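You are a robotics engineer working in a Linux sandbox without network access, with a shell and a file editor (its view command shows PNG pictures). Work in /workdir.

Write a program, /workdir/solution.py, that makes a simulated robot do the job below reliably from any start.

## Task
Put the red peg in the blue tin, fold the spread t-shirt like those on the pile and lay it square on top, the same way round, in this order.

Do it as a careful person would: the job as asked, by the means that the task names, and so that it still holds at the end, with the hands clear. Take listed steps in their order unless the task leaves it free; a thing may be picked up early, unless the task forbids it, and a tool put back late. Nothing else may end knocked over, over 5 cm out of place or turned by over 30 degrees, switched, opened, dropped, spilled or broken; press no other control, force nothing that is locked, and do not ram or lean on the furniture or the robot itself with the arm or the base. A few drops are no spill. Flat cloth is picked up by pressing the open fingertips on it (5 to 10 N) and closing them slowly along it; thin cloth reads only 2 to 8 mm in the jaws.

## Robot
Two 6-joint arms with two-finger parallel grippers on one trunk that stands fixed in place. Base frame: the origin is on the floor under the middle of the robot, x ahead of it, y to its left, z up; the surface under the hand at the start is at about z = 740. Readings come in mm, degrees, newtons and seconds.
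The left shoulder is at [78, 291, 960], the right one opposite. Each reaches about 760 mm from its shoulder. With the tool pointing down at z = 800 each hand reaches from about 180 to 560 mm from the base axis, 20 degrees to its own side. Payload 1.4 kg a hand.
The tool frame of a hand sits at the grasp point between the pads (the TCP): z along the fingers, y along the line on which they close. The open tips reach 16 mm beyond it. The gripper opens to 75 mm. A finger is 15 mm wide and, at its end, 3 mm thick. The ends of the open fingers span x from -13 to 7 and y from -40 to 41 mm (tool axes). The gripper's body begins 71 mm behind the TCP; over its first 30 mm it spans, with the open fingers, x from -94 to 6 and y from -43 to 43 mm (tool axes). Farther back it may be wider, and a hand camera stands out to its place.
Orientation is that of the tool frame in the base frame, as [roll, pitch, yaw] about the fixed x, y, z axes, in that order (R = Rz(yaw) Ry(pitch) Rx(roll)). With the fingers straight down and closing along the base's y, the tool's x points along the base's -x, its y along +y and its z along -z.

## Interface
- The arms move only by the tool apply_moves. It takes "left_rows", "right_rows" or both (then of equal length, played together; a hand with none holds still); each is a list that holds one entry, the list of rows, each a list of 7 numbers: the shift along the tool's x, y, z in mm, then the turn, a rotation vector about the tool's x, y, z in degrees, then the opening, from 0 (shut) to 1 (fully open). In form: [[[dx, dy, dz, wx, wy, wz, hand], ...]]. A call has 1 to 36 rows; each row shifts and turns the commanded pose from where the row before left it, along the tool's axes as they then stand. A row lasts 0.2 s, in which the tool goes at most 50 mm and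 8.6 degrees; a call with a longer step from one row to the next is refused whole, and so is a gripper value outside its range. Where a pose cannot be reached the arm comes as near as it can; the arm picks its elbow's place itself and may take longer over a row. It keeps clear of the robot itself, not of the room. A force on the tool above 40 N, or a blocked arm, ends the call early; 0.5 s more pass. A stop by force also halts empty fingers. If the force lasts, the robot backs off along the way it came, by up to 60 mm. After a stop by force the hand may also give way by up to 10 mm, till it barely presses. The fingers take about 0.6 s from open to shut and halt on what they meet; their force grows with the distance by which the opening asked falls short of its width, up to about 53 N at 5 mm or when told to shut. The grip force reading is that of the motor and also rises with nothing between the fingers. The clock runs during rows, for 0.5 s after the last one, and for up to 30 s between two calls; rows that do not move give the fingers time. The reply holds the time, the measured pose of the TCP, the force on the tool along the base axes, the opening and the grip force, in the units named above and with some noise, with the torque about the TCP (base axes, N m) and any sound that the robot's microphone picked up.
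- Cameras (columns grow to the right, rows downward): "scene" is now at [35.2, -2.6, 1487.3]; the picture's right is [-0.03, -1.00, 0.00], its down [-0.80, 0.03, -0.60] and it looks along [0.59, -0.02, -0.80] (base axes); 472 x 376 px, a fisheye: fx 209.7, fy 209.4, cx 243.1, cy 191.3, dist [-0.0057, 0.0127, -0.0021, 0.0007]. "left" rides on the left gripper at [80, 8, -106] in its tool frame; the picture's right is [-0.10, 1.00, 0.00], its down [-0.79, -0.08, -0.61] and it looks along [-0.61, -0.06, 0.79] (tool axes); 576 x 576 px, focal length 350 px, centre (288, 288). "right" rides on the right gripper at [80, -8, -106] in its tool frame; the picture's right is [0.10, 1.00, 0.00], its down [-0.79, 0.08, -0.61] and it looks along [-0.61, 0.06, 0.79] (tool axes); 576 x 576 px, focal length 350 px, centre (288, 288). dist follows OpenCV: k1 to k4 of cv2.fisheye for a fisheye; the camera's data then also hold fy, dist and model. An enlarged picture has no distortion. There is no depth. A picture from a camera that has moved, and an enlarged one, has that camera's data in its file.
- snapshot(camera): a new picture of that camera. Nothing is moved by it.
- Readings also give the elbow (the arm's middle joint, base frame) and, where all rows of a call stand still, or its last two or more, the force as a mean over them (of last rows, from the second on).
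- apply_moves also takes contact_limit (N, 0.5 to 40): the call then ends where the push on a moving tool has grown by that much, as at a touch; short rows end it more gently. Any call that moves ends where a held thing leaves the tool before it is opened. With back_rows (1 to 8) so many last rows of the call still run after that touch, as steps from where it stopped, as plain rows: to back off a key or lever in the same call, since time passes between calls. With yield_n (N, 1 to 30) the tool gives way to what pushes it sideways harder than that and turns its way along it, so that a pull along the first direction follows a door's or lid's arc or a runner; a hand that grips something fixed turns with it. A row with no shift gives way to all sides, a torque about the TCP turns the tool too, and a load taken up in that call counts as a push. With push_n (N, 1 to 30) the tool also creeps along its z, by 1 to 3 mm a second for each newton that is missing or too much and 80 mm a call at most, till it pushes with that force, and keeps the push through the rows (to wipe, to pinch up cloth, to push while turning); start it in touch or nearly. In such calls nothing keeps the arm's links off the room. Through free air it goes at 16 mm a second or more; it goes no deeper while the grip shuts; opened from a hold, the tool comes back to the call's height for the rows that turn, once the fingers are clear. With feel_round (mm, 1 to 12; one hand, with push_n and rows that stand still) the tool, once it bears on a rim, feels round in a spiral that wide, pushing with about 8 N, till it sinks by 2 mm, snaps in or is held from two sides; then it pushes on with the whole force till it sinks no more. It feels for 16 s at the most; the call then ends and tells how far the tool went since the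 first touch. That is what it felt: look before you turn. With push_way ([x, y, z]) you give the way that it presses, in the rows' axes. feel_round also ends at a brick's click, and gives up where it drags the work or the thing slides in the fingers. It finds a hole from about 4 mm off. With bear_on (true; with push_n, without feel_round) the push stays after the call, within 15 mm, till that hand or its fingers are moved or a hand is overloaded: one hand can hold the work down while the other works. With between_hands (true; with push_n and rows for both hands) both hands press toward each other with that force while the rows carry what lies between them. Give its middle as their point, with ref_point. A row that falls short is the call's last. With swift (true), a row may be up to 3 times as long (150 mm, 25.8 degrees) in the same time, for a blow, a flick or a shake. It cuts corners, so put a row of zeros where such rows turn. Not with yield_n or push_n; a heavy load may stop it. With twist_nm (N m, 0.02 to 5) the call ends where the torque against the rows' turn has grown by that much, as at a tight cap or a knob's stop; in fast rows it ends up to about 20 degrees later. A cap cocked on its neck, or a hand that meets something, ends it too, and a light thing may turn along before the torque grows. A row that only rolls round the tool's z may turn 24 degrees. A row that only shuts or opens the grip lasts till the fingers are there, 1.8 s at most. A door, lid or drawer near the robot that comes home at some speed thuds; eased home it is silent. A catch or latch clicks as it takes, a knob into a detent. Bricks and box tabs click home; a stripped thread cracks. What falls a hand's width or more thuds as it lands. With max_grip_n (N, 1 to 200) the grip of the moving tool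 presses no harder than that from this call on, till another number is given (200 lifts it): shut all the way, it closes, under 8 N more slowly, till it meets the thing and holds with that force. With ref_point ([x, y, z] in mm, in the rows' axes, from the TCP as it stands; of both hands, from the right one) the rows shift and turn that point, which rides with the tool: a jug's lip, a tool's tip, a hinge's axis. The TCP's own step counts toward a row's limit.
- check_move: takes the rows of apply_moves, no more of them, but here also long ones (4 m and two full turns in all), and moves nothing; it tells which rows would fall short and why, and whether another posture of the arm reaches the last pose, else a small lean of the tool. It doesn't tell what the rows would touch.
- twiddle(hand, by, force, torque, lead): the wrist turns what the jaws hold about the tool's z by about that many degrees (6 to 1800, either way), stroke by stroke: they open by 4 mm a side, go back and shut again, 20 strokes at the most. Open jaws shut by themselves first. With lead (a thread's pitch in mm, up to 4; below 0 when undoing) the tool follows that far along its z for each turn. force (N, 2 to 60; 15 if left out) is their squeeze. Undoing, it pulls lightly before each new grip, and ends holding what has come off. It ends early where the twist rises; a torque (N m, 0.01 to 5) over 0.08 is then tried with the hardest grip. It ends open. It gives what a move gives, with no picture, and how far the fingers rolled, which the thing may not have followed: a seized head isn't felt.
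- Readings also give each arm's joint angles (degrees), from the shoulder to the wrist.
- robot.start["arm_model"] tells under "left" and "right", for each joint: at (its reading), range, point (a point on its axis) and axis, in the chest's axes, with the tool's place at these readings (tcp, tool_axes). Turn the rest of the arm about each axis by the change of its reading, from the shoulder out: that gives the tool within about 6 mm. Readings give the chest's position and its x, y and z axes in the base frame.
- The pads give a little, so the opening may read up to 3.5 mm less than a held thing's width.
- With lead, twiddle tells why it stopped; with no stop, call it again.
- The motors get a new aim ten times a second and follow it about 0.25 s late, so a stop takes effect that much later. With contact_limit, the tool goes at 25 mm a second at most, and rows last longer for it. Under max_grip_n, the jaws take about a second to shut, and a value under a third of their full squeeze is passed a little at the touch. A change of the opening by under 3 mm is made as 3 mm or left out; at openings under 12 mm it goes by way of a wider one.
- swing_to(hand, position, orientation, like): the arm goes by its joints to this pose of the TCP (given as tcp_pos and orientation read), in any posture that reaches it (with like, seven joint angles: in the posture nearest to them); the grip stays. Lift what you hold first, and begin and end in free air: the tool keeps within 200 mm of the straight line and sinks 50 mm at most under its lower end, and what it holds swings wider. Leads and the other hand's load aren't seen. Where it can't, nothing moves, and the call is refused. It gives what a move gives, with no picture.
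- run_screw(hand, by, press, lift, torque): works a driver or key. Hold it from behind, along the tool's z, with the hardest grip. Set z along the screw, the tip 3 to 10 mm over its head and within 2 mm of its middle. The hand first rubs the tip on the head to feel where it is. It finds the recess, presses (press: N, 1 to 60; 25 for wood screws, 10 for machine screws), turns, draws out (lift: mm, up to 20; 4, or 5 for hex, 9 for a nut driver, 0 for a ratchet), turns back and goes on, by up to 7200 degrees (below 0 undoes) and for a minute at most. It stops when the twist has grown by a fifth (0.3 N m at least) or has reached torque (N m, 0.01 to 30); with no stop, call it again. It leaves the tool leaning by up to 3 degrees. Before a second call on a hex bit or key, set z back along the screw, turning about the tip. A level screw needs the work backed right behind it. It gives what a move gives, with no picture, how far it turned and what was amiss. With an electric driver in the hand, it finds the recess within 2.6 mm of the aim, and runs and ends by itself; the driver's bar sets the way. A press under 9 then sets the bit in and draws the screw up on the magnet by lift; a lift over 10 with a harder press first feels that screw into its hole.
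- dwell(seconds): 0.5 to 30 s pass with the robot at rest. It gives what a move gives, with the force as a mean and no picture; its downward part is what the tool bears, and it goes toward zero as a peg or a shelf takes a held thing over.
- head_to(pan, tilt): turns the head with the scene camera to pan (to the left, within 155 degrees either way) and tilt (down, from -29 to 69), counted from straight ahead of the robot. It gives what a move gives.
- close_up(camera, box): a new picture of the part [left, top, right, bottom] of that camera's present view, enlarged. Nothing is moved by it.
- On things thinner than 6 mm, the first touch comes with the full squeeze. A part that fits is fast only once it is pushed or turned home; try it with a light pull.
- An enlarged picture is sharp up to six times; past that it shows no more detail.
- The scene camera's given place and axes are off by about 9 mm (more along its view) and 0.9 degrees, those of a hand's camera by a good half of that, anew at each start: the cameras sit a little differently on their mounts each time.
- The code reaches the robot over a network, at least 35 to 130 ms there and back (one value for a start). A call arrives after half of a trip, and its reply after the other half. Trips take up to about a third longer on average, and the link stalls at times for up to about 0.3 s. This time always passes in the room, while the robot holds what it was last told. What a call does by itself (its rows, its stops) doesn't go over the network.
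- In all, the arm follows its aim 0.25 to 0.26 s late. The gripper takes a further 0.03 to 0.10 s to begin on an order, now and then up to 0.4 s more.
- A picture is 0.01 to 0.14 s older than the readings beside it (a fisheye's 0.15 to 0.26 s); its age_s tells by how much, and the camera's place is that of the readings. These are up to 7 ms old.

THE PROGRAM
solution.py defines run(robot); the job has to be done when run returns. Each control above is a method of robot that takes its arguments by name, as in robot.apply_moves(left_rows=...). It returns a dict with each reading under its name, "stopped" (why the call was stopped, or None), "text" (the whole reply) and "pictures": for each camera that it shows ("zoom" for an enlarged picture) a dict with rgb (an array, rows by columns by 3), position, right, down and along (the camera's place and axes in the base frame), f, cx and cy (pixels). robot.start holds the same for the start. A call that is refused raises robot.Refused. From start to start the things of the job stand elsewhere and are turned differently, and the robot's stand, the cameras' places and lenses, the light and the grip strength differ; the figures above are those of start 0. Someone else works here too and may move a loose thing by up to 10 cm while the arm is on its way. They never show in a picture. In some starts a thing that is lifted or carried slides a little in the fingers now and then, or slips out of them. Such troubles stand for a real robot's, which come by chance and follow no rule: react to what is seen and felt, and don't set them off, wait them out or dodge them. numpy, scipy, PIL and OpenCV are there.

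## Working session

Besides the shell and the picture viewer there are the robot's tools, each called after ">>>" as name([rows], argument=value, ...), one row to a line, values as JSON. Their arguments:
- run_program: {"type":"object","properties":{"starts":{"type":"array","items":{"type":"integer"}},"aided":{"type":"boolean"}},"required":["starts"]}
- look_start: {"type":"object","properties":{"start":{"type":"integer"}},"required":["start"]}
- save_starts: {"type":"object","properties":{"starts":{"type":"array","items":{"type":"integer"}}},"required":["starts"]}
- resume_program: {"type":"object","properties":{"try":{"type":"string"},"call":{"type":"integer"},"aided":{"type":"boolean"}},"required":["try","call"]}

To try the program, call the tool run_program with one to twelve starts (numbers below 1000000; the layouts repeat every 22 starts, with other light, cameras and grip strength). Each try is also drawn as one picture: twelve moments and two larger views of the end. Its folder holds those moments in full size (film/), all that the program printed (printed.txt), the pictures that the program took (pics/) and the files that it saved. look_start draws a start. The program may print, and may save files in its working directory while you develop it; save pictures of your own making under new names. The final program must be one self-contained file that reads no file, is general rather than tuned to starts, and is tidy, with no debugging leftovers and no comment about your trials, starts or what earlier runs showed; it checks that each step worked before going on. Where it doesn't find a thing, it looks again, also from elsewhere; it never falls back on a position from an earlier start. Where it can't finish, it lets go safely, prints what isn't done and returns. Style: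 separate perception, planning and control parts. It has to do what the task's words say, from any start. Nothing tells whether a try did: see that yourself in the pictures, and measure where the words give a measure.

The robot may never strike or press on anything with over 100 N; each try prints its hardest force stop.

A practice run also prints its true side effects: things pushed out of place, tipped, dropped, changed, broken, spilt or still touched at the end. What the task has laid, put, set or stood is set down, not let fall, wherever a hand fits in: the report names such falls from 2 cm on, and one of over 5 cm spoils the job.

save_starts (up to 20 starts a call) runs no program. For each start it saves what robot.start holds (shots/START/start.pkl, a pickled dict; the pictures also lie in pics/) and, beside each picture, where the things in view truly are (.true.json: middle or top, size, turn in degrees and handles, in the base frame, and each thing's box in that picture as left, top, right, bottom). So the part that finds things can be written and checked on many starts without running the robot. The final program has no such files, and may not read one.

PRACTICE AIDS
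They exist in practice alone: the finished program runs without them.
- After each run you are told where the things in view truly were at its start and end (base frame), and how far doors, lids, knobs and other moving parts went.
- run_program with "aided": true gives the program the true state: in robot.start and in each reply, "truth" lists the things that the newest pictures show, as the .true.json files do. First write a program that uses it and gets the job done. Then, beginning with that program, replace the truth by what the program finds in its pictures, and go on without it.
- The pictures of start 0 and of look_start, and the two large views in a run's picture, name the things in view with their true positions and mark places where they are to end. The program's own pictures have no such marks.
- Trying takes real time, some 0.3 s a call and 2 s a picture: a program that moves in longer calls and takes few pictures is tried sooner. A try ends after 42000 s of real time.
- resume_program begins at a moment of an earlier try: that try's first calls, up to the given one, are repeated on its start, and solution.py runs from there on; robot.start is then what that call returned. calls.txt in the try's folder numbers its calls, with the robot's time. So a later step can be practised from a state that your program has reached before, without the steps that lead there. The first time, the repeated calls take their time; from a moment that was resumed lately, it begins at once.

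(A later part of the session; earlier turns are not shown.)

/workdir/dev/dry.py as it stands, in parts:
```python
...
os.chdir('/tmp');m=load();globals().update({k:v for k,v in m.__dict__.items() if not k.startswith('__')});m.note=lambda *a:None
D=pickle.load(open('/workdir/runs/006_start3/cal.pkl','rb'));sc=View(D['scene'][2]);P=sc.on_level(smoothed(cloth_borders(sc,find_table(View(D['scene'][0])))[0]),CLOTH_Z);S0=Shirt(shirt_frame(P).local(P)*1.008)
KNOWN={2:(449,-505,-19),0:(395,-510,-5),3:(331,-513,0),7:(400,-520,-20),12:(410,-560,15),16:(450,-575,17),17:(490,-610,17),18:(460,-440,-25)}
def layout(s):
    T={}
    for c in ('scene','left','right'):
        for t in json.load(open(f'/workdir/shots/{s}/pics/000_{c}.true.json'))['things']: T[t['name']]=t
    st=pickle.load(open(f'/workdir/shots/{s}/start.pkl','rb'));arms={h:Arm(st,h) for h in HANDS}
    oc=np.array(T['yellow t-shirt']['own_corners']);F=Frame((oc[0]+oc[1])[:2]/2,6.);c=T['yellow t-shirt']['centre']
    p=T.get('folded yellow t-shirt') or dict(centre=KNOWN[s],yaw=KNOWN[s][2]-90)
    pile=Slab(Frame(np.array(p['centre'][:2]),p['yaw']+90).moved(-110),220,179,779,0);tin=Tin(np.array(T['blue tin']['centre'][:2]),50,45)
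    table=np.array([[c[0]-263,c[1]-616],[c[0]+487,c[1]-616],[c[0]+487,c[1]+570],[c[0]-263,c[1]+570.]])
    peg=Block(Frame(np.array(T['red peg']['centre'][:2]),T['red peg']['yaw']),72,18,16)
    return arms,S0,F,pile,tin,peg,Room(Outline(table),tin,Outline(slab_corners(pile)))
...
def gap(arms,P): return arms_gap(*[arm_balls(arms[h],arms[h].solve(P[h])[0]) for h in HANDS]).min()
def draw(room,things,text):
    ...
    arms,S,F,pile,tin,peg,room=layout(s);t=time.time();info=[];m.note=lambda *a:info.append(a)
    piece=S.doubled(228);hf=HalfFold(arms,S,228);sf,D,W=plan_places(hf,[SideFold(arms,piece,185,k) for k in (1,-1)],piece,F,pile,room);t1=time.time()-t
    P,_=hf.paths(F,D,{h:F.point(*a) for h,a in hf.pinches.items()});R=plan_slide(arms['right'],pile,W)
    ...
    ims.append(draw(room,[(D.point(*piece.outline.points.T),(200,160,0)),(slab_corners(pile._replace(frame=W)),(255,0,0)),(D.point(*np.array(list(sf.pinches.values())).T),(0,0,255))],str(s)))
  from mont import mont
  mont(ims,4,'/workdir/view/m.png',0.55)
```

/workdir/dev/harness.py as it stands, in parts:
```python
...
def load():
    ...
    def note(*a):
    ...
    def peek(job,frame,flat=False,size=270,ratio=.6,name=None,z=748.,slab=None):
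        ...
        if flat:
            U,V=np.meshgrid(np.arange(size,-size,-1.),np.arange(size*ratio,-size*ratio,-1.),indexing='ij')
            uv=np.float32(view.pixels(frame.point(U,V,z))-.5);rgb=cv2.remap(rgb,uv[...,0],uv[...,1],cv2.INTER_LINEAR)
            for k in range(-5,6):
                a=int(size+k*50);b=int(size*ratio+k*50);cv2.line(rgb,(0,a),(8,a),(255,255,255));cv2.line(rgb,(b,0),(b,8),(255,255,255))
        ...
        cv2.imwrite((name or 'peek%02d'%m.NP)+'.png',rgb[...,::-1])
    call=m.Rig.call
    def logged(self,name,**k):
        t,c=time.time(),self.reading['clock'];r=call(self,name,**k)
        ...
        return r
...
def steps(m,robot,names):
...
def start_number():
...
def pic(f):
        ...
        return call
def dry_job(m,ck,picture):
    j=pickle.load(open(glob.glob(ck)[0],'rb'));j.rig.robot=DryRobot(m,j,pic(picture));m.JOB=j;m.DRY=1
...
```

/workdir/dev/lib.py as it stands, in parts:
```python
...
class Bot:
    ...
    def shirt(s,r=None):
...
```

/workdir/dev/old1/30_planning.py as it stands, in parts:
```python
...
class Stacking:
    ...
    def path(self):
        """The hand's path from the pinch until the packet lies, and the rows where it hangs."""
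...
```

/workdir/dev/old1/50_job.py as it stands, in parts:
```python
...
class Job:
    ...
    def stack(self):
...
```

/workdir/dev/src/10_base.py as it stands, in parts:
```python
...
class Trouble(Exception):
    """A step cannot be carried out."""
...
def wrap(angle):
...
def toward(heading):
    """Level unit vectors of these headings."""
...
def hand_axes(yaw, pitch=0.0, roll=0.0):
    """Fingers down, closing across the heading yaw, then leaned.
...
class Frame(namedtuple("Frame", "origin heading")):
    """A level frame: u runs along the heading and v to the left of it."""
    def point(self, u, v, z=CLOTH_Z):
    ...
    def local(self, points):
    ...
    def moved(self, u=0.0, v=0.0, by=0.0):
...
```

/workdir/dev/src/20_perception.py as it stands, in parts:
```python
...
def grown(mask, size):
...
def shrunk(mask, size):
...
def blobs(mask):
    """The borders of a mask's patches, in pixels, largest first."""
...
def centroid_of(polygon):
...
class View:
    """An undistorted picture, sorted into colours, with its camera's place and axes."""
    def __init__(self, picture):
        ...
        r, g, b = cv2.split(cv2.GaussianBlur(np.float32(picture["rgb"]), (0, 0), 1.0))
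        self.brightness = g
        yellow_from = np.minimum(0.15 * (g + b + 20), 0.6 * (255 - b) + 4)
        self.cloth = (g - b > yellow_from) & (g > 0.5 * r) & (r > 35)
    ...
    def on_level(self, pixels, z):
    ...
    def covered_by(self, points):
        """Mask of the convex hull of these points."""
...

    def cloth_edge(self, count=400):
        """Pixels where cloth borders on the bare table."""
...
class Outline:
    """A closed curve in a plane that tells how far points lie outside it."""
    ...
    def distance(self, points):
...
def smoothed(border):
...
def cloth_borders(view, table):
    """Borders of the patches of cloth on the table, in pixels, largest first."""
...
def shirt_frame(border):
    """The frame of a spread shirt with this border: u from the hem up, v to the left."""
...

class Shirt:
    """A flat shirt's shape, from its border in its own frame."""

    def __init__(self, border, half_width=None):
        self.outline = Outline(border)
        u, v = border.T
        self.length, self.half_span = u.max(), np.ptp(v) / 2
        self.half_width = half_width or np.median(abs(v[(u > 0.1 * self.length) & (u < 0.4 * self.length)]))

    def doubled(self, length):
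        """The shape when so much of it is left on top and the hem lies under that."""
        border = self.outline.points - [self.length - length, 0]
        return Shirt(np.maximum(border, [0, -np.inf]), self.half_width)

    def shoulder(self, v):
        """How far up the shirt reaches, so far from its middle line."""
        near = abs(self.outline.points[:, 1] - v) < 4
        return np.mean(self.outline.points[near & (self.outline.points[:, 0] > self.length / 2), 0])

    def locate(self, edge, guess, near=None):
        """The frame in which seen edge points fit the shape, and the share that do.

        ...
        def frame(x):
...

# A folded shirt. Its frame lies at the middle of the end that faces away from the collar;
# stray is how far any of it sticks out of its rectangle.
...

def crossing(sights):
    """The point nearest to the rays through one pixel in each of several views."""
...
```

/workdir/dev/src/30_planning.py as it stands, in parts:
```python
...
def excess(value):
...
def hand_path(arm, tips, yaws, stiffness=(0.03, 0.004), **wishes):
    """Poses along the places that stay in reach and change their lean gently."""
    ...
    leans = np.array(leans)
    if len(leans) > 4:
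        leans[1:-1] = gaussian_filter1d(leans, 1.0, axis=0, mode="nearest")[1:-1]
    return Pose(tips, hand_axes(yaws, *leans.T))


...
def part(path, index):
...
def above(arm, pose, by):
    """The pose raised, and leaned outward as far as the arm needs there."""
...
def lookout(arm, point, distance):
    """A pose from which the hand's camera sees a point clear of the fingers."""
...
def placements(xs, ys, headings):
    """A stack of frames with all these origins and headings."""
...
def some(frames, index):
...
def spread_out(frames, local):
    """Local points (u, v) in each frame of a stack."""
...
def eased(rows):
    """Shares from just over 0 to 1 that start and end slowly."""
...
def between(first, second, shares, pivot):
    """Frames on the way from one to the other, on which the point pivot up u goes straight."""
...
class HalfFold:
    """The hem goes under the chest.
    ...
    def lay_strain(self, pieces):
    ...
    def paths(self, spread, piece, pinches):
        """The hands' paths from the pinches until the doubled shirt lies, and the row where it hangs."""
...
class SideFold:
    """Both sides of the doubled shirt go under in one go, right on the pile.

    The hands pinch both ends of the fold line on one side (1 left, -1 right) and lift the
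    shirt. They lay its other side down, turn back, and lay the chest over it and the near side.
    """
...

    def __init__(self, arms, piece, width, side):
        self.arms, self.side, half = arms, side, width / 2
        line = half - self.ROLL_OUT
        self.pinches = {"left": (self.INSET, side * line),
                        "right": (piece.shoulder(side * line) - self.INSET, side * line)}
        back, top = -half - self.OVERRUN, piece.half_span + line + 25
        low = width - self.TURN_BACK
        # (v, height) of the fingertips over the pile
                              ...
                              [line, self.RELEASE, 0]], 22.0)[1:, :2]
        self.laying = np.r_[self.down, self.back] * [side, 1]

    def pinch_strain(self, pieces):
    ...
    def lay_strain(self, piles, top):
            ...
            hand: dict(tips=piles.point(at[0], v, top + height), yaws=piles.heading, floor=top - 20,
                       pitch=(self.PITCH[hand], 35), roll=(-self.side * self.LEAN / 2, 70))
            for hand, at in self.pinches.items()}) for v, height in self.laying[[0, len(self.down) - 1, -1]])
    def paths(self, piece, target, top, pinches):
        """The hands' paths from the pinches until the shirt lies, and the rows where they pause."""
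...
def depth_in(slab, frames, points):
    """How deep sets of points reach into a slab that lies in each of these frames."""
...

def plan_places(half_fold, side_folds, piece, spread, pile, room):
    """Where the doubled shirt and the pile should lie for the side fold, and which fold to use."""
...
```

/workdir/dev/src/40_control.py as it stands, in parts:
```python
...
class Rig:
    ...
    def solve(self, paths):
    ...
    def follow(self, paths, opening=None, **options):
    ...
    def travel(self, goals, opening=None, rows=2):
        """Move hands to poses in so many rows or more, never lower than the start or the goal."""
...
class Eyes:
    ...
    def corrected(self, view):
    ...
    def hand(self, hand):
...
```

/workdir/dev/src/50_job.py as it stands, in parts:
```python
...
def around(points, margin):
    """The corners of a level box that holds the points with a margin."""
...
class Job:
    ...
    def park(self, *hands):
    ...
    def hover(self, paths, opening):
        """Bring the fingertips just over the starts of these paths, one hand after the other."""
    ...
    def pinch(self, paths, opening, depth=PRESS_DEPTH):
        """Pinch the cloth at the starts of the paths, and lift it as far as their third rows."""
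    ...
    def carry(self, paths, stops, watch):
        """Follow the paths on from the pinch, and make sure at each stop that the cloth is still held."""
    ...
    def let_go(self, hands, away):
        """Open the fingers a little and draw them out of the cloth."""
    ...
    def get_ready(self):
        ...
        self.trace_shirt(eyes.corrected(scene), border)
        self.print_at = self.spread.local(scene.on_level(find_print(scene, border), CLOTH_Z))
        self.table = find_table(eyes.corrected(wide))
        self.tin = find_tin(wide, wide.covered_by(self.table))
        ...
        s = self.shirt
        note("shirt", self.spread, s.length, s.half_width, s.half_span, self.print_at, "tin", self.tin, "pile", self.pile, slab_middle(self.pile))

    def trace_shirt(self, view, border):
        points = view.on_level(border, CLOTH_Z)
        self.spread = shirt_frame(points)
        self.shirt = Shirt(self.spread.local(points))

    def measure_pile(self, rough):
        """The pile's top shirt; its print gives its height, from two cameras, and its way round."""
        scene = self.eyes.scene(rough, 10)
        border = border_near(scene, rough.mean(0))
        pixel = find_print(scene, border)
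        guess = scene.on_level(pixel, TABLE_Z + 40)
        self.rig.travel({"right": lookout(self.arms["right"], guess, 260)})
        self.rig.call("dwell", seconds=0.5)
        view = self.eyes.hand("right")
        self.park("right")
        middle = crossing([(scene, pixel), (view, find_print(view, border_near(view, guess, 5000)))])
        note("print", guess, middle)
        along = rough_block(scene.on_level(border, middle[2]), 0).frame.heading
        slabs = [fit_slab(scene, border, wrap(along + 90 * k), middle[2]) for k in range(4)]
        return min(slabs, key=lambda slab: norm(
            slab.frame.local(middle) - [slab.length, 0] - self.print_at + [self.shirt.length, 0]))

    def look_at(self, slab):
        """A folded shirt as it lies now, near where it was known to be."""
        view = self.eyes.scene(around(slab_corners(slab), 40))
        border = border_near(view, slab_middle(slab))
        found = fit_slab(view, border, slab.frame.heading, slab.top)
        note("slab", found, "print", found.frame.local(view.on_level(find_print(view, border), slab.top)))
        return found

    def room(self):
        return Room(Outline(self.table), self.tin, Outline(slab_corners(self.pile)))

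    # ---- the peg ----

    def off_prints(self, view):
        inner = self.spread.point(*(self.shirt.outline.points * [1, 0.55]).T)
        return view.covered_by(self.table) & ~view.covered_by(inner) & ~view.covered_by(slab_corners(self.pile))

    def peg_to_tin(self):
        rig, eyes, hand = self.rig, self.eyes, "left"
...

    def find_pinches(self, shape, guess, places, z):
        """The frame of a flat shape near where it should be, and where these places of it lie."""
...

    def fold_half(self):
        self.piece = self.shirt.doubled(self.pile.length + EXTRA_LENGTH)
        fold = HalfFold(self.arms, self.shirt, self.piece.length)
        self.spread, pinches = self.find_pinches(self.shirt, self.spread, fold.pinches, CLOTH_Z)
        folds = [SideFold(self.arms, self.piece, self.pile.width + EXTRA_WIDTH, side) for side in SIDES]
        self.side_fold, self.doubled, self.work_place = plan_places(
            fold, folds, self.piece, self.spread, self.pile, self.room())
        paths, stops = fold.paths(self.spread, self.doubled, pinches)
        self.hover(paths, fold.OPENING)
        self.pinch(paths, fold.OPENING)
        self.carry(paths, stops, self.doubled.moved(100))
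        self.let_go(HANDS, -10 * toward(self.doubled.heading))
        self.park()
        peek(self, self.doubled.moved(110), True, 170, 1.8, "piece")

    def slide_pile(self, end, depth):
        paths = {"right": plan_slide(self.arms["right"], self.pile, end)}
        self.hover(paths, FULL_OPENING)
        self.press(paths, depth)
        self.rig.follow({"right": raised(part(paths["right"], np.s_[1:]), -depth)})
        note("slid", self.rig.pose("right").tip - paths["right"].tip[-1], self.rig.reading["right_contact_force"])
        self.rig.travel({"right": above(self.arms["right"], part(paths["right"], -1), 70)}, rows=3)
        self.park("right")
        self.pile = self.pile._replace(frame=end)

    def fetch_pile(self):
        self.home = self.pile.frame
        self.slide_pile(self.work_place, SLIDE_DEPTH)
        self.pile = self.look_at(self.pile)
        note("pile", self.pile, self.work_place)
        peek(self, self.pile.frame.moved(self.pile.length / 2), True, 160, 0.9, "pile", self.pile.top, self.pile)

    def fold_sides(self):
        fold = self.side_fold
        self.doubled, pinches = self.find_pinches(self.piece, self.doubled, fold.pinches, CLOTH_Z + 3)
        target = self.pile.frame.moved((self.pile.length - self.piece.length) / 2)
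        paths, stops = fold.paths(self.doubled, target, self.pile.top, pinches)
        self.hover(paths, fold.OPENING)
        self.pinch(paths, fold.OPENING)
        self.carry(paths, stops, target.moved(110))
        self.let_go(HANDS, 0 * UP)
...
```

```bash
cd /workdir; python3 - <<'E'
import json,glob
for s in range(20):
    T={}
    for c in ('scene','left','right'):
        for t in json.load(open(f'shots/{s}/pics/000_{c}.true.json'))['things']:
            if 'centre' in t: T[(t['name'],round(t['centre'][2]))]=t
    print(s,[([round(v) for v in t['centre']],round(t['yaw']+90)) for k,t in T.items() if 'fold' in k[0]], [[round(v) for v in t['centre'][:2]] for k,t in T.items() if k[0] in('yellow t-shirt','blue tin')])
E
cat > dev/motif_test.py <<'E'
import sys;sys.path.insert(0,'/workdir/dev')
from harness import *
m=load();globals().update({k:v for k,v in m.__dict__.items() if not k.startswith('__')})
for s in (176,177,180,185,187,191,193):
    d=f'/workdir/runs/014_start{s}/';j=pickle.load(open(glob.glob(d+'ck_getready*')[0],'rb'));j2=pickle.load(open(glob.glob(d+'ck_foldhalf*')[0],'rb'))
    Z=sorted(glob.glob(d+'pics/*_zoom.png'));V=lambda i:j.eyes.corrected(View(pic(Z[i][:-4])))
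    t=time.time();M=Motif(V(1),j.spread.moved(*j.print_at))
    f,sc=M.locate(V(2),j.pile.frame.moved(60),j.pile.top,40,180)
    print(s,'pile',j.pile.frame.local(f.origin),'%.1f %.2f'%(f.heading-j.pile.frame.heading,sc),end=' ')
    f,sc=M.locate(V(0),j.pile.frame.moved(60),j.pile.top)
    print('wide',j.pile.frame.local(f.origin),'%.1f %.2f'%(f.heading-j.pile.frame.heading,sc),end=' ')
    for i in range(7,len(Z)):
        f,sc=M.locate(V(i),j2.doubled.moved(60),CLOTH_Z+3)
        if sc>.6: print('piece',j2.doubled.local(f.origin),'%.1f %.2f'%(f.heading-j2.doubled.heading,sc),end=' ');break
    print('%.1fs'%(time.time()-t))
E
python3 - <<'E'
import re
p='/workdir/dev/src/20_perception.py';s=open(p).read()
s=s.replace("""        self.brightness = g
""","""        self.brightness, self.tints = g, np.dstack([r, g, b]) / (r + g + b + 10)[..., None]
""")
s=s.replace("""    def cloth_edge(self""","""    def from_above(self, image, frame, z, half, step):
        \"\"\"An image of this view redrawn on the level z: rows go along u, columns along v.\"\"\"
        marks = np.arange(-half, half + step / 2, step)
        pixels = np.float32(self.pixels(frame.point(*np.meshgrid(marks, marks, indexing="ij"), z)) - 0.5)
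        return cv2.remap(np.float32(image), pixels, None, cv2.INTER_LINEAR, borderMode=cv2.BORDER_REPLICATE)

    def cloth_edge(self""")
s=s.replace("""# A folded shirt. Its""",'''class Motif:
    """The print on the chest, which tells where a shirt lies and which way round."""

    HALF = 54.0

    def __init__(self, view, frame):
        self.patterns = {step: view.from_above(view.tints, frame, CLOTH_Z, self.HALF, step) for step in (1, 3)}

    def match(self, view, frame, z, reach, step):
        seen = view.from_above(view.tints, frame, z, self.HALF + reach, step)
        scores = cv2.matchTemplate(seen, self.patterns[step], cv2.TM_CCOEFF_NORMED)
        place = np.unravel_index(np.argmax(scores), scores.shape)
        return frame.moved(*(step * np.array(place) - reach)), float(scores[place])

    def locate(self, view, guess, z, reach=60, swing=36):
        """The frame at the middle of the print near a guess, and the likeness, up to 1."""
        best = guess, 0.0
        for step, reach, swing, by in ((3, reach, swing, 6), (1, 5, 6, 1.5), (1, 3, 1, 0.5)):
            best = max((self.match(view, best[0].moved(by=angle), z, reach, step)
                        for angle in np.arange(-swing, swing + by / 2, by)), key=lambda found: found[1])
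        return best


# A folded shirt. Its''')
open(p,'w').write(s)
E
python3 dev/motif_test.py
```

```text
0 [] [[501, -139], [420, 232]]
1 [([471, -564, 771], 16)] [[501, -189], [555, 174]]
2 [] [[501, -139], [581, 235]]
3 [] [[451, -139], [471, 271]]
4 [([475, -556, 771], -4), ([485, -568, 750], -6)] [[551, -189], [514, 177]]
5 [([462, -558, 771], -12), ([470, -571, 750], -15)] [[501, -189], [450, 221]]
6 [([397, -425, 771], -8), ([406, -441, 750], -10)] [[501, -89], [362, 278]]
7 [] [[451, -139], [350, 261]]
8 [([476, -541, 771], -23), ([481, -547, 750], -26)] [[551, -189], [542, 226]]
9 [([407, -396, 771], 13), ([420, -395, 750], 10)] [[501, -39], [340, 268]]
10 [([472, -480, 771], 15), ([486, -479, 750], 13)] [[551, -139], [481, 226]]
11 [([469, -583, 771], -22)] [[551, -239], [513, 126]]
12 [] [[501, -189], [499, 167]]
13 [([438, -518, 771], -14), ([446, -529, 750], -17)] [[501, -139], [595, 268]]
14 [([448, -543, 771], 6), ([461, -546, 750], 4)] [[551, -189], [546, 196]]
15 [([494, -581, 771], -1), ([504, -591, 750], -4)] [[551, -189], [515, 171]]
16 [] [[501, -189], [567, 178]]
17 [] [[551, -239], [501, 151]]
18 [] [[551, -89], [386, 256]]
19 [([455, -550, 771], 17), ([468, -549, 750], 14)] [[551, -189], [497, 200]]
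176 pile [65.  2.] 2.0 0.92 wide [64.  2.] 1.5 0.95 piece [54.  8.] 0.0 0.98 0.3s
177 pile [63.  0.] 1.5 0.91 wide [62.   0.1] 2.0 0.93 piece [56.  6.] -1.0 0.97 0.3s
180 pile [66.  2.] 1.5 0.90 wide [65.  1.] 1.0 0.94 piece [54.  8.] 1.0 0.95 0.3s
185 pile [65.  2.] 1.5 0.93 wide [64.  2.] 1.0 0.95 piece [53.  7.] 0.5 0.98 0.3s
187 pile [67.  3.] 1.0 0.86 wide [66.  2.] 0.5 0.92 piece [59.  11.1] 1.5 0.92 0.3s
191 pile [66.  1.] 2.0 0.88 wide [65. -0.] 2.0 0.93 piece [57. 14.] -2.0 0.93 0.3s
193 pile [63.  0.] 2.0 0.90 wide [61.  0.] 1.5 0.93 piece [54.  6.] 0.0 0.95 0.3s
```

```bash
cd /workdir; cp -r dev/src dev/old2; python3 - <<'E'
import re
def sub(s,a,b,new):
    i=s.index(a);j=s.index(b,i) if b else len(s)
    return s[:i]+new+s[j:]
p='/workdir/dev/src/20_perception.py';s=open(p).read()
s=sub(s,'class Shirt:','class Motif:','''class Shirt:
    """A flat shirt's shape, from its border in its own frame, and the place of its print."""

    def __init__(self, border, print_at):
        self.outline, self.print_at = Outline(border), print_at
        u, v = border.T
        self.length, self.half_span = u.max(), np.ptp(v) / 2
        self.half_width = np.median(abs(v[(u > 0.1 * self.length) & (u < 0.4 * self.length)]))

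    def shoulder_drop(self, v):
        """How far the shoulders lie below the top of the collar, so far from the middle line."""
        u, across = self.outline.points.T
        return self.length - np.mean(u[(abs(abs(across) - v) < 4) & (u > self.length / 2)])

    def doubled(self, length):
        """The outline when so much of the shirt is left on top and the hem lies under that."""
        border = abs(self.outline.points[:, :1] - self.length + length)
        return Outline(cv2.convexHull(np.float32(np.c_[border, self.outline.points[:, 1]]))[:, 0])


''')
s=sub(s,'# A folded shirt. Its','def crossing','''# A folded shirt. Its frame lies at the middle of its lower end, and its print so far up from there.
Slab = namedtuple("Slab", "frame length width top print_at")


def slab_corners(slab):
    return slab.frame.point(np.array([0, 1, 1, 0]) * slab.length,
                            np.array([-0.5, -0.5, 0.5, 0.5]) * slab.width, slab.top)


def slab_middle(slab):
    return slab.frame.point(slab.length / 2, 0, slab.top)


def border_round(view, point):
    """The border of the patch of cloth in which a point lies."""
    pixel = view.pixels(point).tolist()
    return max(blobs(grown(shrunk(~view.table & grown(view.cloth, 61) | view.cloth, 3), 3) & view.cloth
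                     | view.covered_by(point + 50 * toward(np.arange(0, 360, 30)))),
               key=lambda border: cv2.pointPolygonTest(np.float32(border), pixel, True))


def measure_slab(view, motif, top):
    """The folded shirt whose print lies in the frame motif."""
    border = border_round(view, motif.point(0, 0, top))
    u, v = motif.local(view.on_level(border, top - 5)).T
    beside = (u > 0.5 * u.min()) & (u < 0.7 * u.max())
    width = np.median(v[beside & (v > 0)]) - np.median(v[beside & (v < 0)])
    print_at = -np.median(u[(u < 0) & (abs(v) < 0.35 * width)])
    return Slab(motif.moved(-print_at), print_at + u.max(), width, top, print_at)


def find_print(view, border):
    """The pixel at the middle of the print that lies within a border of cloth."""
    inside = cv2.fillPoly(np.zeros(view.cloth.shape, np.uint8), [np.int32(border)], 1) > 0
    depth = cv2.distanceTransform(np.uint8(inside & ~view.cloth), cv2.DIST_L2, 5)
    cores = blobs(depth > max(0.4 * depth.max(), 2))
    return centroid_of(cores[0]) if cores else None


''')
s=sub(s,'def border_round','def measure_slab','''def border_round(view, point):
    """The border of the patch of cloth in which a point lies."""
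    pixel = view.pixels(point).tolist()
    return max(blobs(grown(shrunk(view.cloth, 3), 3)),
               key=lambda border: cv2.pointPolygonTest(np.float32(border), pixel, True))


def lower_edge(view, motif, z, across):
    """How far the cloth reaches below the print in the frame motif, at these distances from it."""
    half = 130
    cloth = view.from_above(view.cloth, motif, z, half, 1) > 0.5
    below = cloth[half::-1, np.int32(across) + half]
    return np.median(np.argmin(below, 0))


''')
open(p,'w').write(s)

p='/workdir/dev/src/30_planning.py';s=open(p).read()
s=s.replace("""    if len(leans) > 4:
        leans[1:-1] = gaussian_filter1d(leans, 1.0, axis=0, mode="nearest")[1:-1]
    return Pose(tips, hand_axes(yaws, *leans.T))
""","""    smooth = np.r_[leans[:1], gaussian_filter1d(leans, 1.0, axis=0, mode="nearest")[1:-1], leans[1:][-1:]]
    margins = [arm.solve(Pose(tips, hand_axes(yaws, *option.T)))[1] for option in (smooth, leans)]
    leans = np.where((margins[0] < np.minimum(margins[1], 4))[:, None], leans, smooth)
    return Pose(tips, hand_axes(yaws, *leans.T))
""")
s=s.replace("""    def __init__(self, arms, piece, width, side):
        self.arms, self.side, half = arms, side, width / 2
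        line = half - self.ROLL_OUT
        self.pinches = {"left": (self.INSET, side * line),
                        "right": (piece.shoulder(side * line) - self.INSET, side * line)}
        back, top = -half - self.OVERRUN, piece.half_span + line + 25
""","""    def __init__(self, arms, shirt, length, width):
        self.arms, half = arms, width / 2
        line = half - self.ROLL_OUT
        self.pinches = {"left": (self.INSET, line),
                        "right": (length - shirt.shoulder_drop(line) - self.INSET, line)}
        back, top = -half - self.OVERRUN, shirt.half_span + line + 25
""")
s=s.replace("np.r_[self.down, self.back] * [side, 1]","np.r_[self.down, self.back]").replace("-self.side * self.LEAN","-self.LEAN")
s=s.replace("""    The hands pinch both ends of the fold line on one side (1 left, -1 right) and lift the
    shirt. They lay its other side down, turn back, and lay the chest over it and the near side.""","""    The hands pinch both ends of the left fold line and lift the shirt. They lay its right
    side down, turn back, and lay the chest over it and over the left side, which hangs ahead.""")
s=sub(s,'def plan_places',None,'''class Shove:
    """Strokes of the shut fingertips against the pile's sides that slide it into a frame.

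    A stroke goes across the pile. It can slant a little, and it turns the pile by
    meeting it off the middle; for more than that, the pile is first pushed the other way.
    """

    SPIN_RADIUS = 125.0     # how far from the pile's middle its friction acts
    SLANT = 0.45
    LONGEST = 150.0
    RUN_UP = 38.0
    HEIGHT = 7.0
    LEAN = {1: 15.0, -1: 35.0}      # by the way of the stroke: 1 to the left, -1 to the right

    def __init__(self, arm, slab):
        self.arm, self.middle, self.half = arm, slab.length / 2, slab.width / 2
        self.contact = {1: self.half, -1: self.half}    # how far out the fingers meet the pile

    def offset(self, start, goal):
        """The way from one frame to another: along, across, and the turn in radians."""
        angle = wrap(goal.heading - start.heading)
        way = goal.moved(self.middle).origin - start.moved(self.middle).origin
        along, across = (dot(way, toward(start.heading + angle / 2 + a)[..., :2]) for a in (0, 90))
        return along, across, np.radians(angle)

    def nearest_stroke(self, along, across, angle):
        """The place of the fingers along the side, and the slant and turn that a stroke can give."""
        across = np.copysign(np.maximum(abs(across), 0.1), across)
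        along = np.clip(along, -self.SLANT * abs(across), self.SLANT * abs(across))
        slant = np.sign(across) * self.half * along
        place = np.clip((self.SPIN_RADIUS ** 2 * angle - slant) / across, 25 - self.middle, self.middle - 35)
        return place, along, (place * across + slant) / self.SPIN_RADIUS ** 2

    def left_over(self, along, across, angle):
        """How far the pile's ends stay from their places after one stroke."""
        _, gained, turned = self.nearest_stroke(along, across, angle)
        return np.hypot(along - gained, self.middle * (angle - turned))

    def error(self, start, goal):
        along, across, angle = self.offset(start, goal)
        return np.hypot(along, abs(across) + self.middle * abs(angle))

    def stroke(self, start, goal, way, tolerance):
        """The next stroke's path and way, and where it should leave the pile."""
        along, across, angle = self.offset(start, goal)
        share = 1.0
        if way * across < 50 and self.left_over(along, across, angle) > 0.7 * tolerance:
            total = max(abs(along) / self.SLANT, abs(across),
                        (self.SPIN_RADIUS ** 2 * abs(angle) + self.half * abs(along)) / (self.middle - 35))
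            across = -way * min((total - way * across) / 2 + 10, 90)
            along, angle = (value * min(abs(across) / total, 1) for value in (along, angle))
        elif abs(across) > 90:
            share = min(0.65, self.LONGEST / abs(across))
        place, along, angle = self.nearest_stroke(share * along, share * across, share * angle)
        side, turned = int(np.sign(across)), np.degrees(angle)
        end = start.moved(self.middle, by=turned / 2).moved(along, share * across, turned / 2).moved(-self.middle)
        frames = between(start, end, np.r_[0, 0, 0, 0, eased(int(abs(share * across) / 11) + 2), 1], self.middle)
        out = np.full(len(frames.heading), self.contact[side])
        out[:4] = np.linspace(self.half + self.RUN_UP, out[0], 4)
        out[-1] += 25
        tips = frames.point(self.middle + place, -side * out, TABLE_Z + self.HEIGHT)
        path = hand_path(self.arm, tips, frames.heading, stiffness=(0.3, 0.3), pitch=(5, 25),
                         roll=(side * self.LEAN[side], 6), floor=TABLE_Z - 10)
        return path, side, end

    def learn(self, side, expected, found):
        """Take it that the fingers met the pile as much too late as it fell short."""
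        self.contact[side] -= np.clip(side * self.offset(found, expected)[1], -15, 15)


def plan_places(half_fold, side_fold, shove, shirt, spread, pile, room):
    """Where the doubled shirt and the pile should lie for the side fold."""
    length, outline = half_fold.length, shirt.doubled(half_fold.length)
    rim = outline.points[::10]
    body = np.clip(rim, [0, -shirt.half_width], [length, shirt.half_width])
    near_edge = spread.origin[0] + room.table.distance(spread.origin)
    piles = placements(near_edge + np.arange(110, 271, 20), np.arange(-350, -199, 25),
                       np.arange(-45, 6, 10.0)).moved(-pile.length / 2)
    corners = spread_out(piles, pile.frame.local(slab_corners(pile)))
    pile_cost = (excess((room.table.distance(corners).max(1) - 5) / 15)
                 + (shove.left_over(*shove.offset(pile.frame, piles)) / 15) ** 2
                 + (shove.error(pile.frame, piles) / 400) ** 2)
    piles, pile_cost = some(piles, pile_cost < pile_cost.min() + 3), pile_cost[pile_cost < pile_cost.min() + 3]
    pieces = placements(near_edge + np.arange(135, 290, 25), np.arange(-100, 101, 25),
                        np.arange(-100, -49, 10.0)).moved(-length / 2)
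    rims, bodies = spread_out(pieces, rim), spread_out(pieces, body)
    tin = np.stack([dot(room.tin.centre - pieces.origin, toward(pieces.heading + a)[:, :2]) for a in (0, 90)], 1)
    piece_cost = (excess((room.tin.radius + 30 - outline.distance(tin)) / 10)
                  + excess((15 - room.pile.distance(rims).min(1)) / 25)
                  + excess((room.table.distance(bodies).max(1) + 10) / 10)
                  + ((pieces.heading - spread.heading) / 90) ** 2)
    keep = piece_cost < piece_cost.min() + 4
    pieces, rims, bodies = some(pieces, keep), rims[keep], bodies[keep]
    cost = ((piece_cost[keep] + half_fold.lay_strain(pieces) + side_fold.pinch_strain(pieces))[:, None]
            + pile_cost + side_fold.lay_strain(piles, pile.top)
            + excess((depth_in(pile, piles, rims) + 10) / 40) + excess((depth_in(pile, piles, bodies) + 20) / 10))
    i, j = np.unravel_index(np.argmin(cost), cost.shape)
    note("places", some(pieces, i).moved(length / 2), some(piles, j).moved(pile.length / 2), cost.min(), cost.shape)
    return some(pieces, i), some(piles, j)
''')
open(p,'w').write(s)

p='/workdir/dev/dry.py';s=open(p).read()
s=s.replace("S0=Shirt(shirt_frame(P).local(P)*1.008)","S0=Shirt(shirt_frame(P).local(P)*1.008,(284,1))").replace("220,179,779,0)","220,183,779,64)")
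s=sub(s,"    piece=S.doubled(228)","  from mont","""    hf=HalfFold(arms,S,228);sf=SideFold(arms,S,228,189);sh=Shove(arms['right'],pile);D,W=plan_places(hf,sf,sh,S,F,pile,room);t1=time.time()-t
    P,_=hf.paths(F,D,{h:F.point(*a) for h,a in hf.pinches.items()});R=[]
    for a,b,way,tol in ((pile.frame,W,1,15),(W,pile.frame,-1,8)):
        while sh.error(a,b)>tol and len(R)<12:
            path,side,a=sh.stroke(a,b,way,tol);R.append(side*max(int(arms['right'].solve(path)[1].min()),0))
    Q,_=sf.paths(D,W,pile.top,{h:D.point(*a) for h,a in sf.pinches.items()})
    mm=lambda P:[int(arms[h].solve(P[h])[1].min()) for h in HANDS];i=info[0]
    print(s,'piece',i[1].origin.round(),i[1].heading,'pile',i[2].origin.round(),i[2].heading,'cost %.1f'%i[3],'margins',mm(P),R,mm(Q),'gaps %.0f %.0f'%(gap(arms,P),gap(arms,Q)),'time %.1f %.1f'%(t1,time.time()-t))
    if V:
        for h in HANDS: print('    half',h,leans(arms[h],P[h],3));print('    side',h,leans(arms[h],Q[h],3))
    ims.append(draw(room,[(D.point(*S.doubled(228).points.T),(200,160,0)),(slab_corners(pile._replace(frame=W)),(255,0,0)),(D.point(*np.array(list(sf.pinches.values())).T),(0,0,255))],str(s)))
""")
open(p,'w').write(s)
E
timeout 560 python3 dev/dry.py $(seq 0 19)
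```

```text
0 piece [448.   0.] -90.0 pile [ 388. -275.] -35.0 cost 3.8 margins [10, 10] [8, 42, -6, -40] [6, 8] gaps 35 34 time 7.7 8.7
1 piece [448. -25.] -90.0 pile [ 408. -300.] -35.0 cost 4.4 margins [8, 8] [5, 40, 46, -6, -48, 15, -50] [7, 7] gaps 36 34 time 6.4 7.3
2 piece [448.   0.] -90.0 pile [ 428. -250.] -15.0 cost 4.1 margins [10, 10] [17, 39, -8, -20] [7, 8] gaps 35 33 time 5.3 6.3
3 piece [448.   0.] -90.0 pile [ 338. -275.] -35.0 cost 3.6 margins [10, 8] [4, 35, -10, -34] [6, 7] gaps 35 38 time 7.9 8.8
4 piece [473. -25.] -90.0 pile [ 418. -275.] -15.0 cost 4.5 margins [9, 11] [9, 14, 44, -12, -36, -48] [4, 8] gaps 36 28 time 6.3 7.2
5 piece [448.   0.] -90.0 pile [ 428. -250.] -15.0 cost 4.3 margins [9, 8] [5, 14, 44, -9, -24, -35] [7, 8] gaps 35 33 time 5.0 6.0
6 piece [448.   0.] -90.0 pile [ 388. -275.] -25.0 cost 3.5 margins [9, 11] [26, 53, -8, -31] [6, 8] gaps 35 32 time 7.6 8.5
7 piece [448.   0.] -90.0 pile [ 398. -275.] -25.0 cost 3.8 margins [10, 8] [8, 49, -8, -29] [7, 6] gaps 35 36 time 6.1 7.0
8 piece [473.   0.] -90.0 pile [ 458. -250.] -15.0 cost 4.9 margins [10, 11] [18, 10, 34, -15, -10, -13] [5, 8] gaps 38 34 time 4.7 5.6
9 piece [448.   0.] -90.0 pile [ 388. -275.] -25.0 cost 3.5 margins [10, 10] [28, 39, -9, 41, -29] [6, 8] gaps 35 33 time 5.9 6.9
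10 piece [473. -25.] -90.0 pile [ 418. -275.] -15.0 cost 4.2 margins [9, 8] [13, 38, -9, -52] [4, 8] gaps 37 28 time 6.9 7.9
11 piece [473. -75.] -90.0 pile [ 418. -325.] -5.0 cost 6.3 margins [7, 13] [12, 18, -25, -15] [5, 7] gaps 36 32 time 5.2 6.2
12 piece [448. -25.] -90.0 pile [ 388. -300.] -35.0 cost 4.2 margins [8, 8] [9, 46, 44, -6, -32, -34] [7, 4] gaps 36 34 time 6.6 7.6
13 piece [448.   0.] -90.0 pile [ 428. -250.] -15.0 cost 4.1 margins [10, 10] [18, 36, 47, -8, -23, -32] [7, 8] gaps 35 33 time 6.2 7.2
14 piece [473. -25.] -90.0 pile [ 418. -275.] -15.0 cost 4.4 margins [9, 11] [6, 32, 48, -12, -45, -52] [4, 8] gaps 36 28 time 7.6 8.6
15 piece [473. -25.] -90.0 pile [ 418. -275.] -15.0 cost 4.6 margins [10, 11] [10, 8, 41, -13, -37, -51] [4, 8] gaps 37 28 time 5.9 6.9
16 piece [448. -25.] -90.0 pile [ 388. -300.] -35.0 cost 4.3 margins [8, 8] [5, 39, 42, -6, -40, 9, -43] [7, 4] gaps 36 34 time 6.3 7.3
17 piece [473. -50.] -90.0 pile [ 418. -275.] -5.0 cost 5.2 margins [7, 13] [10, 12, 38, -16, -52, -56] [5, 9] gaps 38 34 time 6.4 7.5
18 piece [473.   0.] -90.0 pile [ 458. -250.] -15.0 cost 4.5 margins [9, 10] [21, 36, -11, -14] [5, 8] gaps 38 34 time 7.0 8.1
19 piece [473. -25.] -90.0 pile [ 418. -275.] -15.0 cost 4.5 margins [9, 11] [4, 30, 49, -12, -52, -51] [4, 8] gaps 37 28 time 7.5 8.5
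```

```bash
cd /workdir; python3 - <<'E'
def sub(s,a,b,new):
    i=s.index(a);j=s.index(b,i) if b else len(s)
    return s[:i]+new+s[j:]
p='/workdir/dev/src/50_job.py';s=open(p).read()
s=s.replace("""        self.print_at = self.spread.local(scene.on_level(find_print(scene, border), CLOTH_Z))
""","")
s=s.replace("s.half_span, self.print_at,","s.half_span, s.print_at,")
s=sub(s,'    def trace_shirt','    def room(self)','''    def trace_shirt(self, view, border):
        points = view.on_level(border, CLOTH_Z)
        self.spread = shirt_frame(points)
        print_at = self.spread.local(view.on_level(find_print(view, border), CLOTH_Z))[0]
        self.shirt = Shirt(self.spread.local(points), print_at)
        self.motif = Motif(view, self.spread.moved(print_at))

    def find_motif(self, guess, z, reach=60, swing=36):
        """A view of the print that should lie near the frame guess, and its frame there."""
        view = self.eyes.scene(around(guess.point([0], [0], z), reach + 110))
        frame, likeness = self.motif.locate(view, guess, z, reach, swing)
        note("motif", guess.local(frame.origin), frame.heading - guess.heading, likeness)
        if likeness < 0.6:
            raise Trouble("a shirt's print is not to be seen")
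        return view, frame

    def look_down_on(self, scene, motif, z):
        """The right hand's view of a print that the scene view shows, and the print's true place."""
        guess = motif.point(0, 0, z)
        self.rig.travel({"right": lookout(self.arms["right"], motif.point(45, 0, z), 300)})
        self.rig.call("dwell", seconds=0.5)
        view = self.eyes.hand("right")
        self.park("right")
        seen, likeness = self.motif.locate(view, motif, z, 45, 6)
        middle = crossing([(scene, scene.pixels(guess)), (view, view.pixels(seen.point(0, 0, z)))])
        note("print", guess, middle, likeness, seen.heading - motif.heading)
        return view, middle

    def measure_pile(self, rough):
        """The pile's top shirt; its print gives its height, from two cameras, and its way round."""
        z = rough[0, 2]
        scene = self.eyes.scene(rough, 10)
        motif = self.motif.locate(scene, Frame(centroid_of(rough), 0.0), z, 90, 180)[0]
        top = self.look_down_on(scene, motif, z)[1][2]
        return measure_slab(scene, self.motif.locate(scene, motif, top, 30, 6)[0], top)

    def track_pile(self, guess):
        """Find the pile near the frame guess."""
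        pile = self.pile
        self.pile = pile._replace(frame=self.find_motif(guess.moved(pile.print_at), pile.top)[1].moved(-pile.print_at))

''')
s=sub(s,'    def find_pinches',None,'''    def fold_half(self):
        shirt, length = self.shirt, self.pile.length + EXTRA_LENGTH
        fold = HalfFold(self.arms, shirt, length)
        self.shove = Shove(self.arms["right"], self.pile)
        self.spread = self.find_motif(self.spread.moved(shirt.print_at), CLOTH_Z)[1].moved(-shirt.print_at)
        side_fold = SideFold(self.arms, shirt, length, self.pile.width + EXTRA_WIDTH)
        self.doubled, self.work_place = plan_places(
            fold, side_fold, self.shove, shirt, self.spread, self.pile, self.room())
        paths, stops = fold.paths(self.spread, self.doubled,
                                  {hand: self.spread.point(*at) for hand, at in fold.pinches.items()})
        self.hover(paths, fold.OPENING)
        self.pinch(paths, fold.OPENING)
        self.carry(paths, stops, self.doubled.moved(100))
        self.let_go(HANDS, -10 * toward(self.doubled.heading))
        self.park()
        peek(self, self.doubled.moved(110), True, 170, 1.8, "piece")

    def shove_pile(self, goal, way, tolerance):
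        rig, shove, arm = self.rig, self.shove, self.arms["right"]
        self.track_pile(self.pile.frame)
        for _ in range(8):
            note("pile off", shove.offset(self.pile.frame, goal), shove.error(self.pile.frame, goal))
            if shove.error(self.pile.frame, goal) < tolerance:
                break
            start = self.pile.frame
            path, side, end = shove.stroke(start, goal, way, tolerance)
            rig.travel({"right": above(arm, part(path, 0), 85)}, 0)
            rig.travel({"right": part(path, 0)}, rows=4)
            rig.follow({"right": part(path, np.s_[1:])})
            rig.travel({"right": above(arm, part(path, -1), 85)}, rows=3)
            self.park("right")
            self.track_pile(end)
            note("stroke", side, shove.offset(start, end), "did", shove.offset(start, self.pile.frame), "at", shove.nearest_stroke(*shove.offset(start, end))[0], shove.contact[side], truth(self))
            shove.learn(side, end, self.pile.frame)

    def fetch_pile(self):
        self.home = self.pile.frame
        note("truth", truth(self))
        self.shove_pile(self.work_place, 1, 18)
        peek(self, self.pile.frame.moved(self.pile.length / 2), True, 160, 0.9, "pile", self.pile.top, self.pile)

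    def fold_sides(self):
        shirt, z = self.shirt, CLOTH_Z + 3
        chest = shirt.length - shirt.print_at
        view, motif = self.find_motif(self.doubled.moved(self.pile.length - chest), z)
        below = lower_edge(view, motif, z, np.r_[65:100:5])
        self.doubled, length = motif.moved(-below), below + chest
        note("doubled", self.doubled, length, [lower_edge(view, motif, z, [v]) for v in (-90, 0, 90)])
        fold = SideFold(self.arms, shirt, length, self.pile.width + EXTRA_WIDTH)
        target = self.pile.frame.moved((self.pile.length - length) / 2)
        paths, stops = fold.paths(self.doubled, target, self.pile.top,
                                  {hand: self.doubled.point(*at) for hand, at in fold.pinches.items()})
        self.hover(paths, fold.OPENING)
        self.pinch(paths, fold.OPENING)
        self.carry(paths, stops, target.moved(110))
        self.let_go(HANDS, 0 * UP)
        self.park()
        z = self.pile.top + 12
        scene, motif = self.find_motif(target.moved(below), z)
        view, middle = self.look_down_on(scene, motif, z)
        self.laid = Frame(middle[:2], motif.heading), middle[2]
        note("packet print off", target.moved(below).local(middle), motif.heading - target.heading, middle[2] - self.pile.top)
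        peek(self, self.pile.frame.moved(self.pile.length / 2), True, 160, 0.9, "packet", middle[2], self.pile)

    def return_pile(self):
        motif, top = self.laid
        offset = self.pile.frame.moved(self.pile.print_at)
        goal = self.home.moved(self.pile.print_at).moved(*offset.local(motif.origin), motif.heading - offset.heading)
        self.pile = self.pile._replace(frame=motif.moved(-self.pile.print_at), top=top)
        self.shove_pile(goal.moved(-self.pile.print_at), -1, 8)
        peek(self, self.pile.frame.moved(self.pile.length / 2), True, 160, 0.9, "final", self.pile.top, self.pile)


EXTRA_WIDTH, EXTRA_LENGTH = 6.0, 8.0
''')
open(p,'w').write(s)
p='/workdir/dev/harness.py';s=open(p).read()
s=s.replace("    call=m.Rig.call\n","""    def truth(job):
        if getattr(m,'DRY',0) or 'truth' not in job.rig.reading: return ''
        return sorted([(*t['centre'],t['yaw']+90) for t in job.rig.call('snapshot',camera='scene').get('truth',[]) if 'folded' in t['name'] and 'centre' in t],key=lambda t:-t[2])
    m.truth=truth
    call=m.Rig.call
""")
open(p,'w').write(s)
E
cat > solution.py <<'E'
import sys; sys.path.insert(0,'/workdir/dev')
from harness import *
def run(robot):
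    m=load()
    def push_test(job):
        S=job.shirt;hf=m.HalfFold(job.arms,S,228);job.shove=m.Shove(job.arms['right'],job.pile)
        job.doubled,job.work_place=m.plan_places(hf,m.SideFold(job.arms,S,228,189),job.shove,S,job.spread,job.pile,job.room())
        job.work_place=job.pile.frame.moved(-25,130,-15 if start_number()%2 else 10)
        job.fetch_pile();job.shove_pile(job.home,-1,8)
    m.Job.push_test=push_test
    steps(m,robot,['get_ready','push_test'])
E
cat > dev/t2.py <<'E'
import sys;sys.path.insert(0,'/workdir/dev')
from harness import *
m=load();d='/workdir/runs/014_start176/';j=dry_job(m,d+'ck_pegtotin*',d+'pics/006_zoom')
v=j.eyes.corrected(m.View(pic(d+'pics/006_zoom')));j.trace_shirt(v,m.smoothed(m.cloth_borders(v,j.table)[0]))
v=j.eyes.corrected(m.View(pic(d+'pics/100_zoom')));j.pile=m.measure_slab(v,j.motif.locate(v,j.pile.frame.moved(60),778,40)[0],778);print(j.pile)
m.Job.find_motif=lambda s,g,z,*a:(v,g);m.lower_edge=lambda *a:62;m.Job.look_down_on=lambda s,sc,mo,z:(v,mo.point(0,0,z))
m.note=lambda *a:None
j.park();j.fold_half();j.fetch_pile();j.fold_sides();j.return_pile();print(j.rig.robot.n,j.rig.robot.rows)
E
sed -i 's/^def dry_job(m,ck,picture):/def dry_job(m,ck,picture):\n    m.Slab.__new__.__defaults__=(0,)/' dev/harness.py; python3 dev/t2.py
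```

```text
Slab(frame=Frame(origin=array([ 276.2, -522.1]), heading=-5.169557481050588), length=220.25001443392733, width=183.22107087860724, top=778, print_at=65.7892980652372)
50 540
```

```bash
cd /workdir; cat > solution.py <<'E'
import sys; sys.path.insert(0,'/workdir/dev')
from harness import *
V={1:dict(TURN_BACK=0),4:dict(LEAN=15),9:dict(DRAG=45)}
def run(robot):
    m=load()
    for k,v in V.get(start_number(),{}).items(): setattr(m.SideFold,k,v)
    steps(m,robot,['get_ready','peg_to_tin','fold_half','fetch_pile','fold_sides','return_pile'])
E
```

```text
(no output)
```

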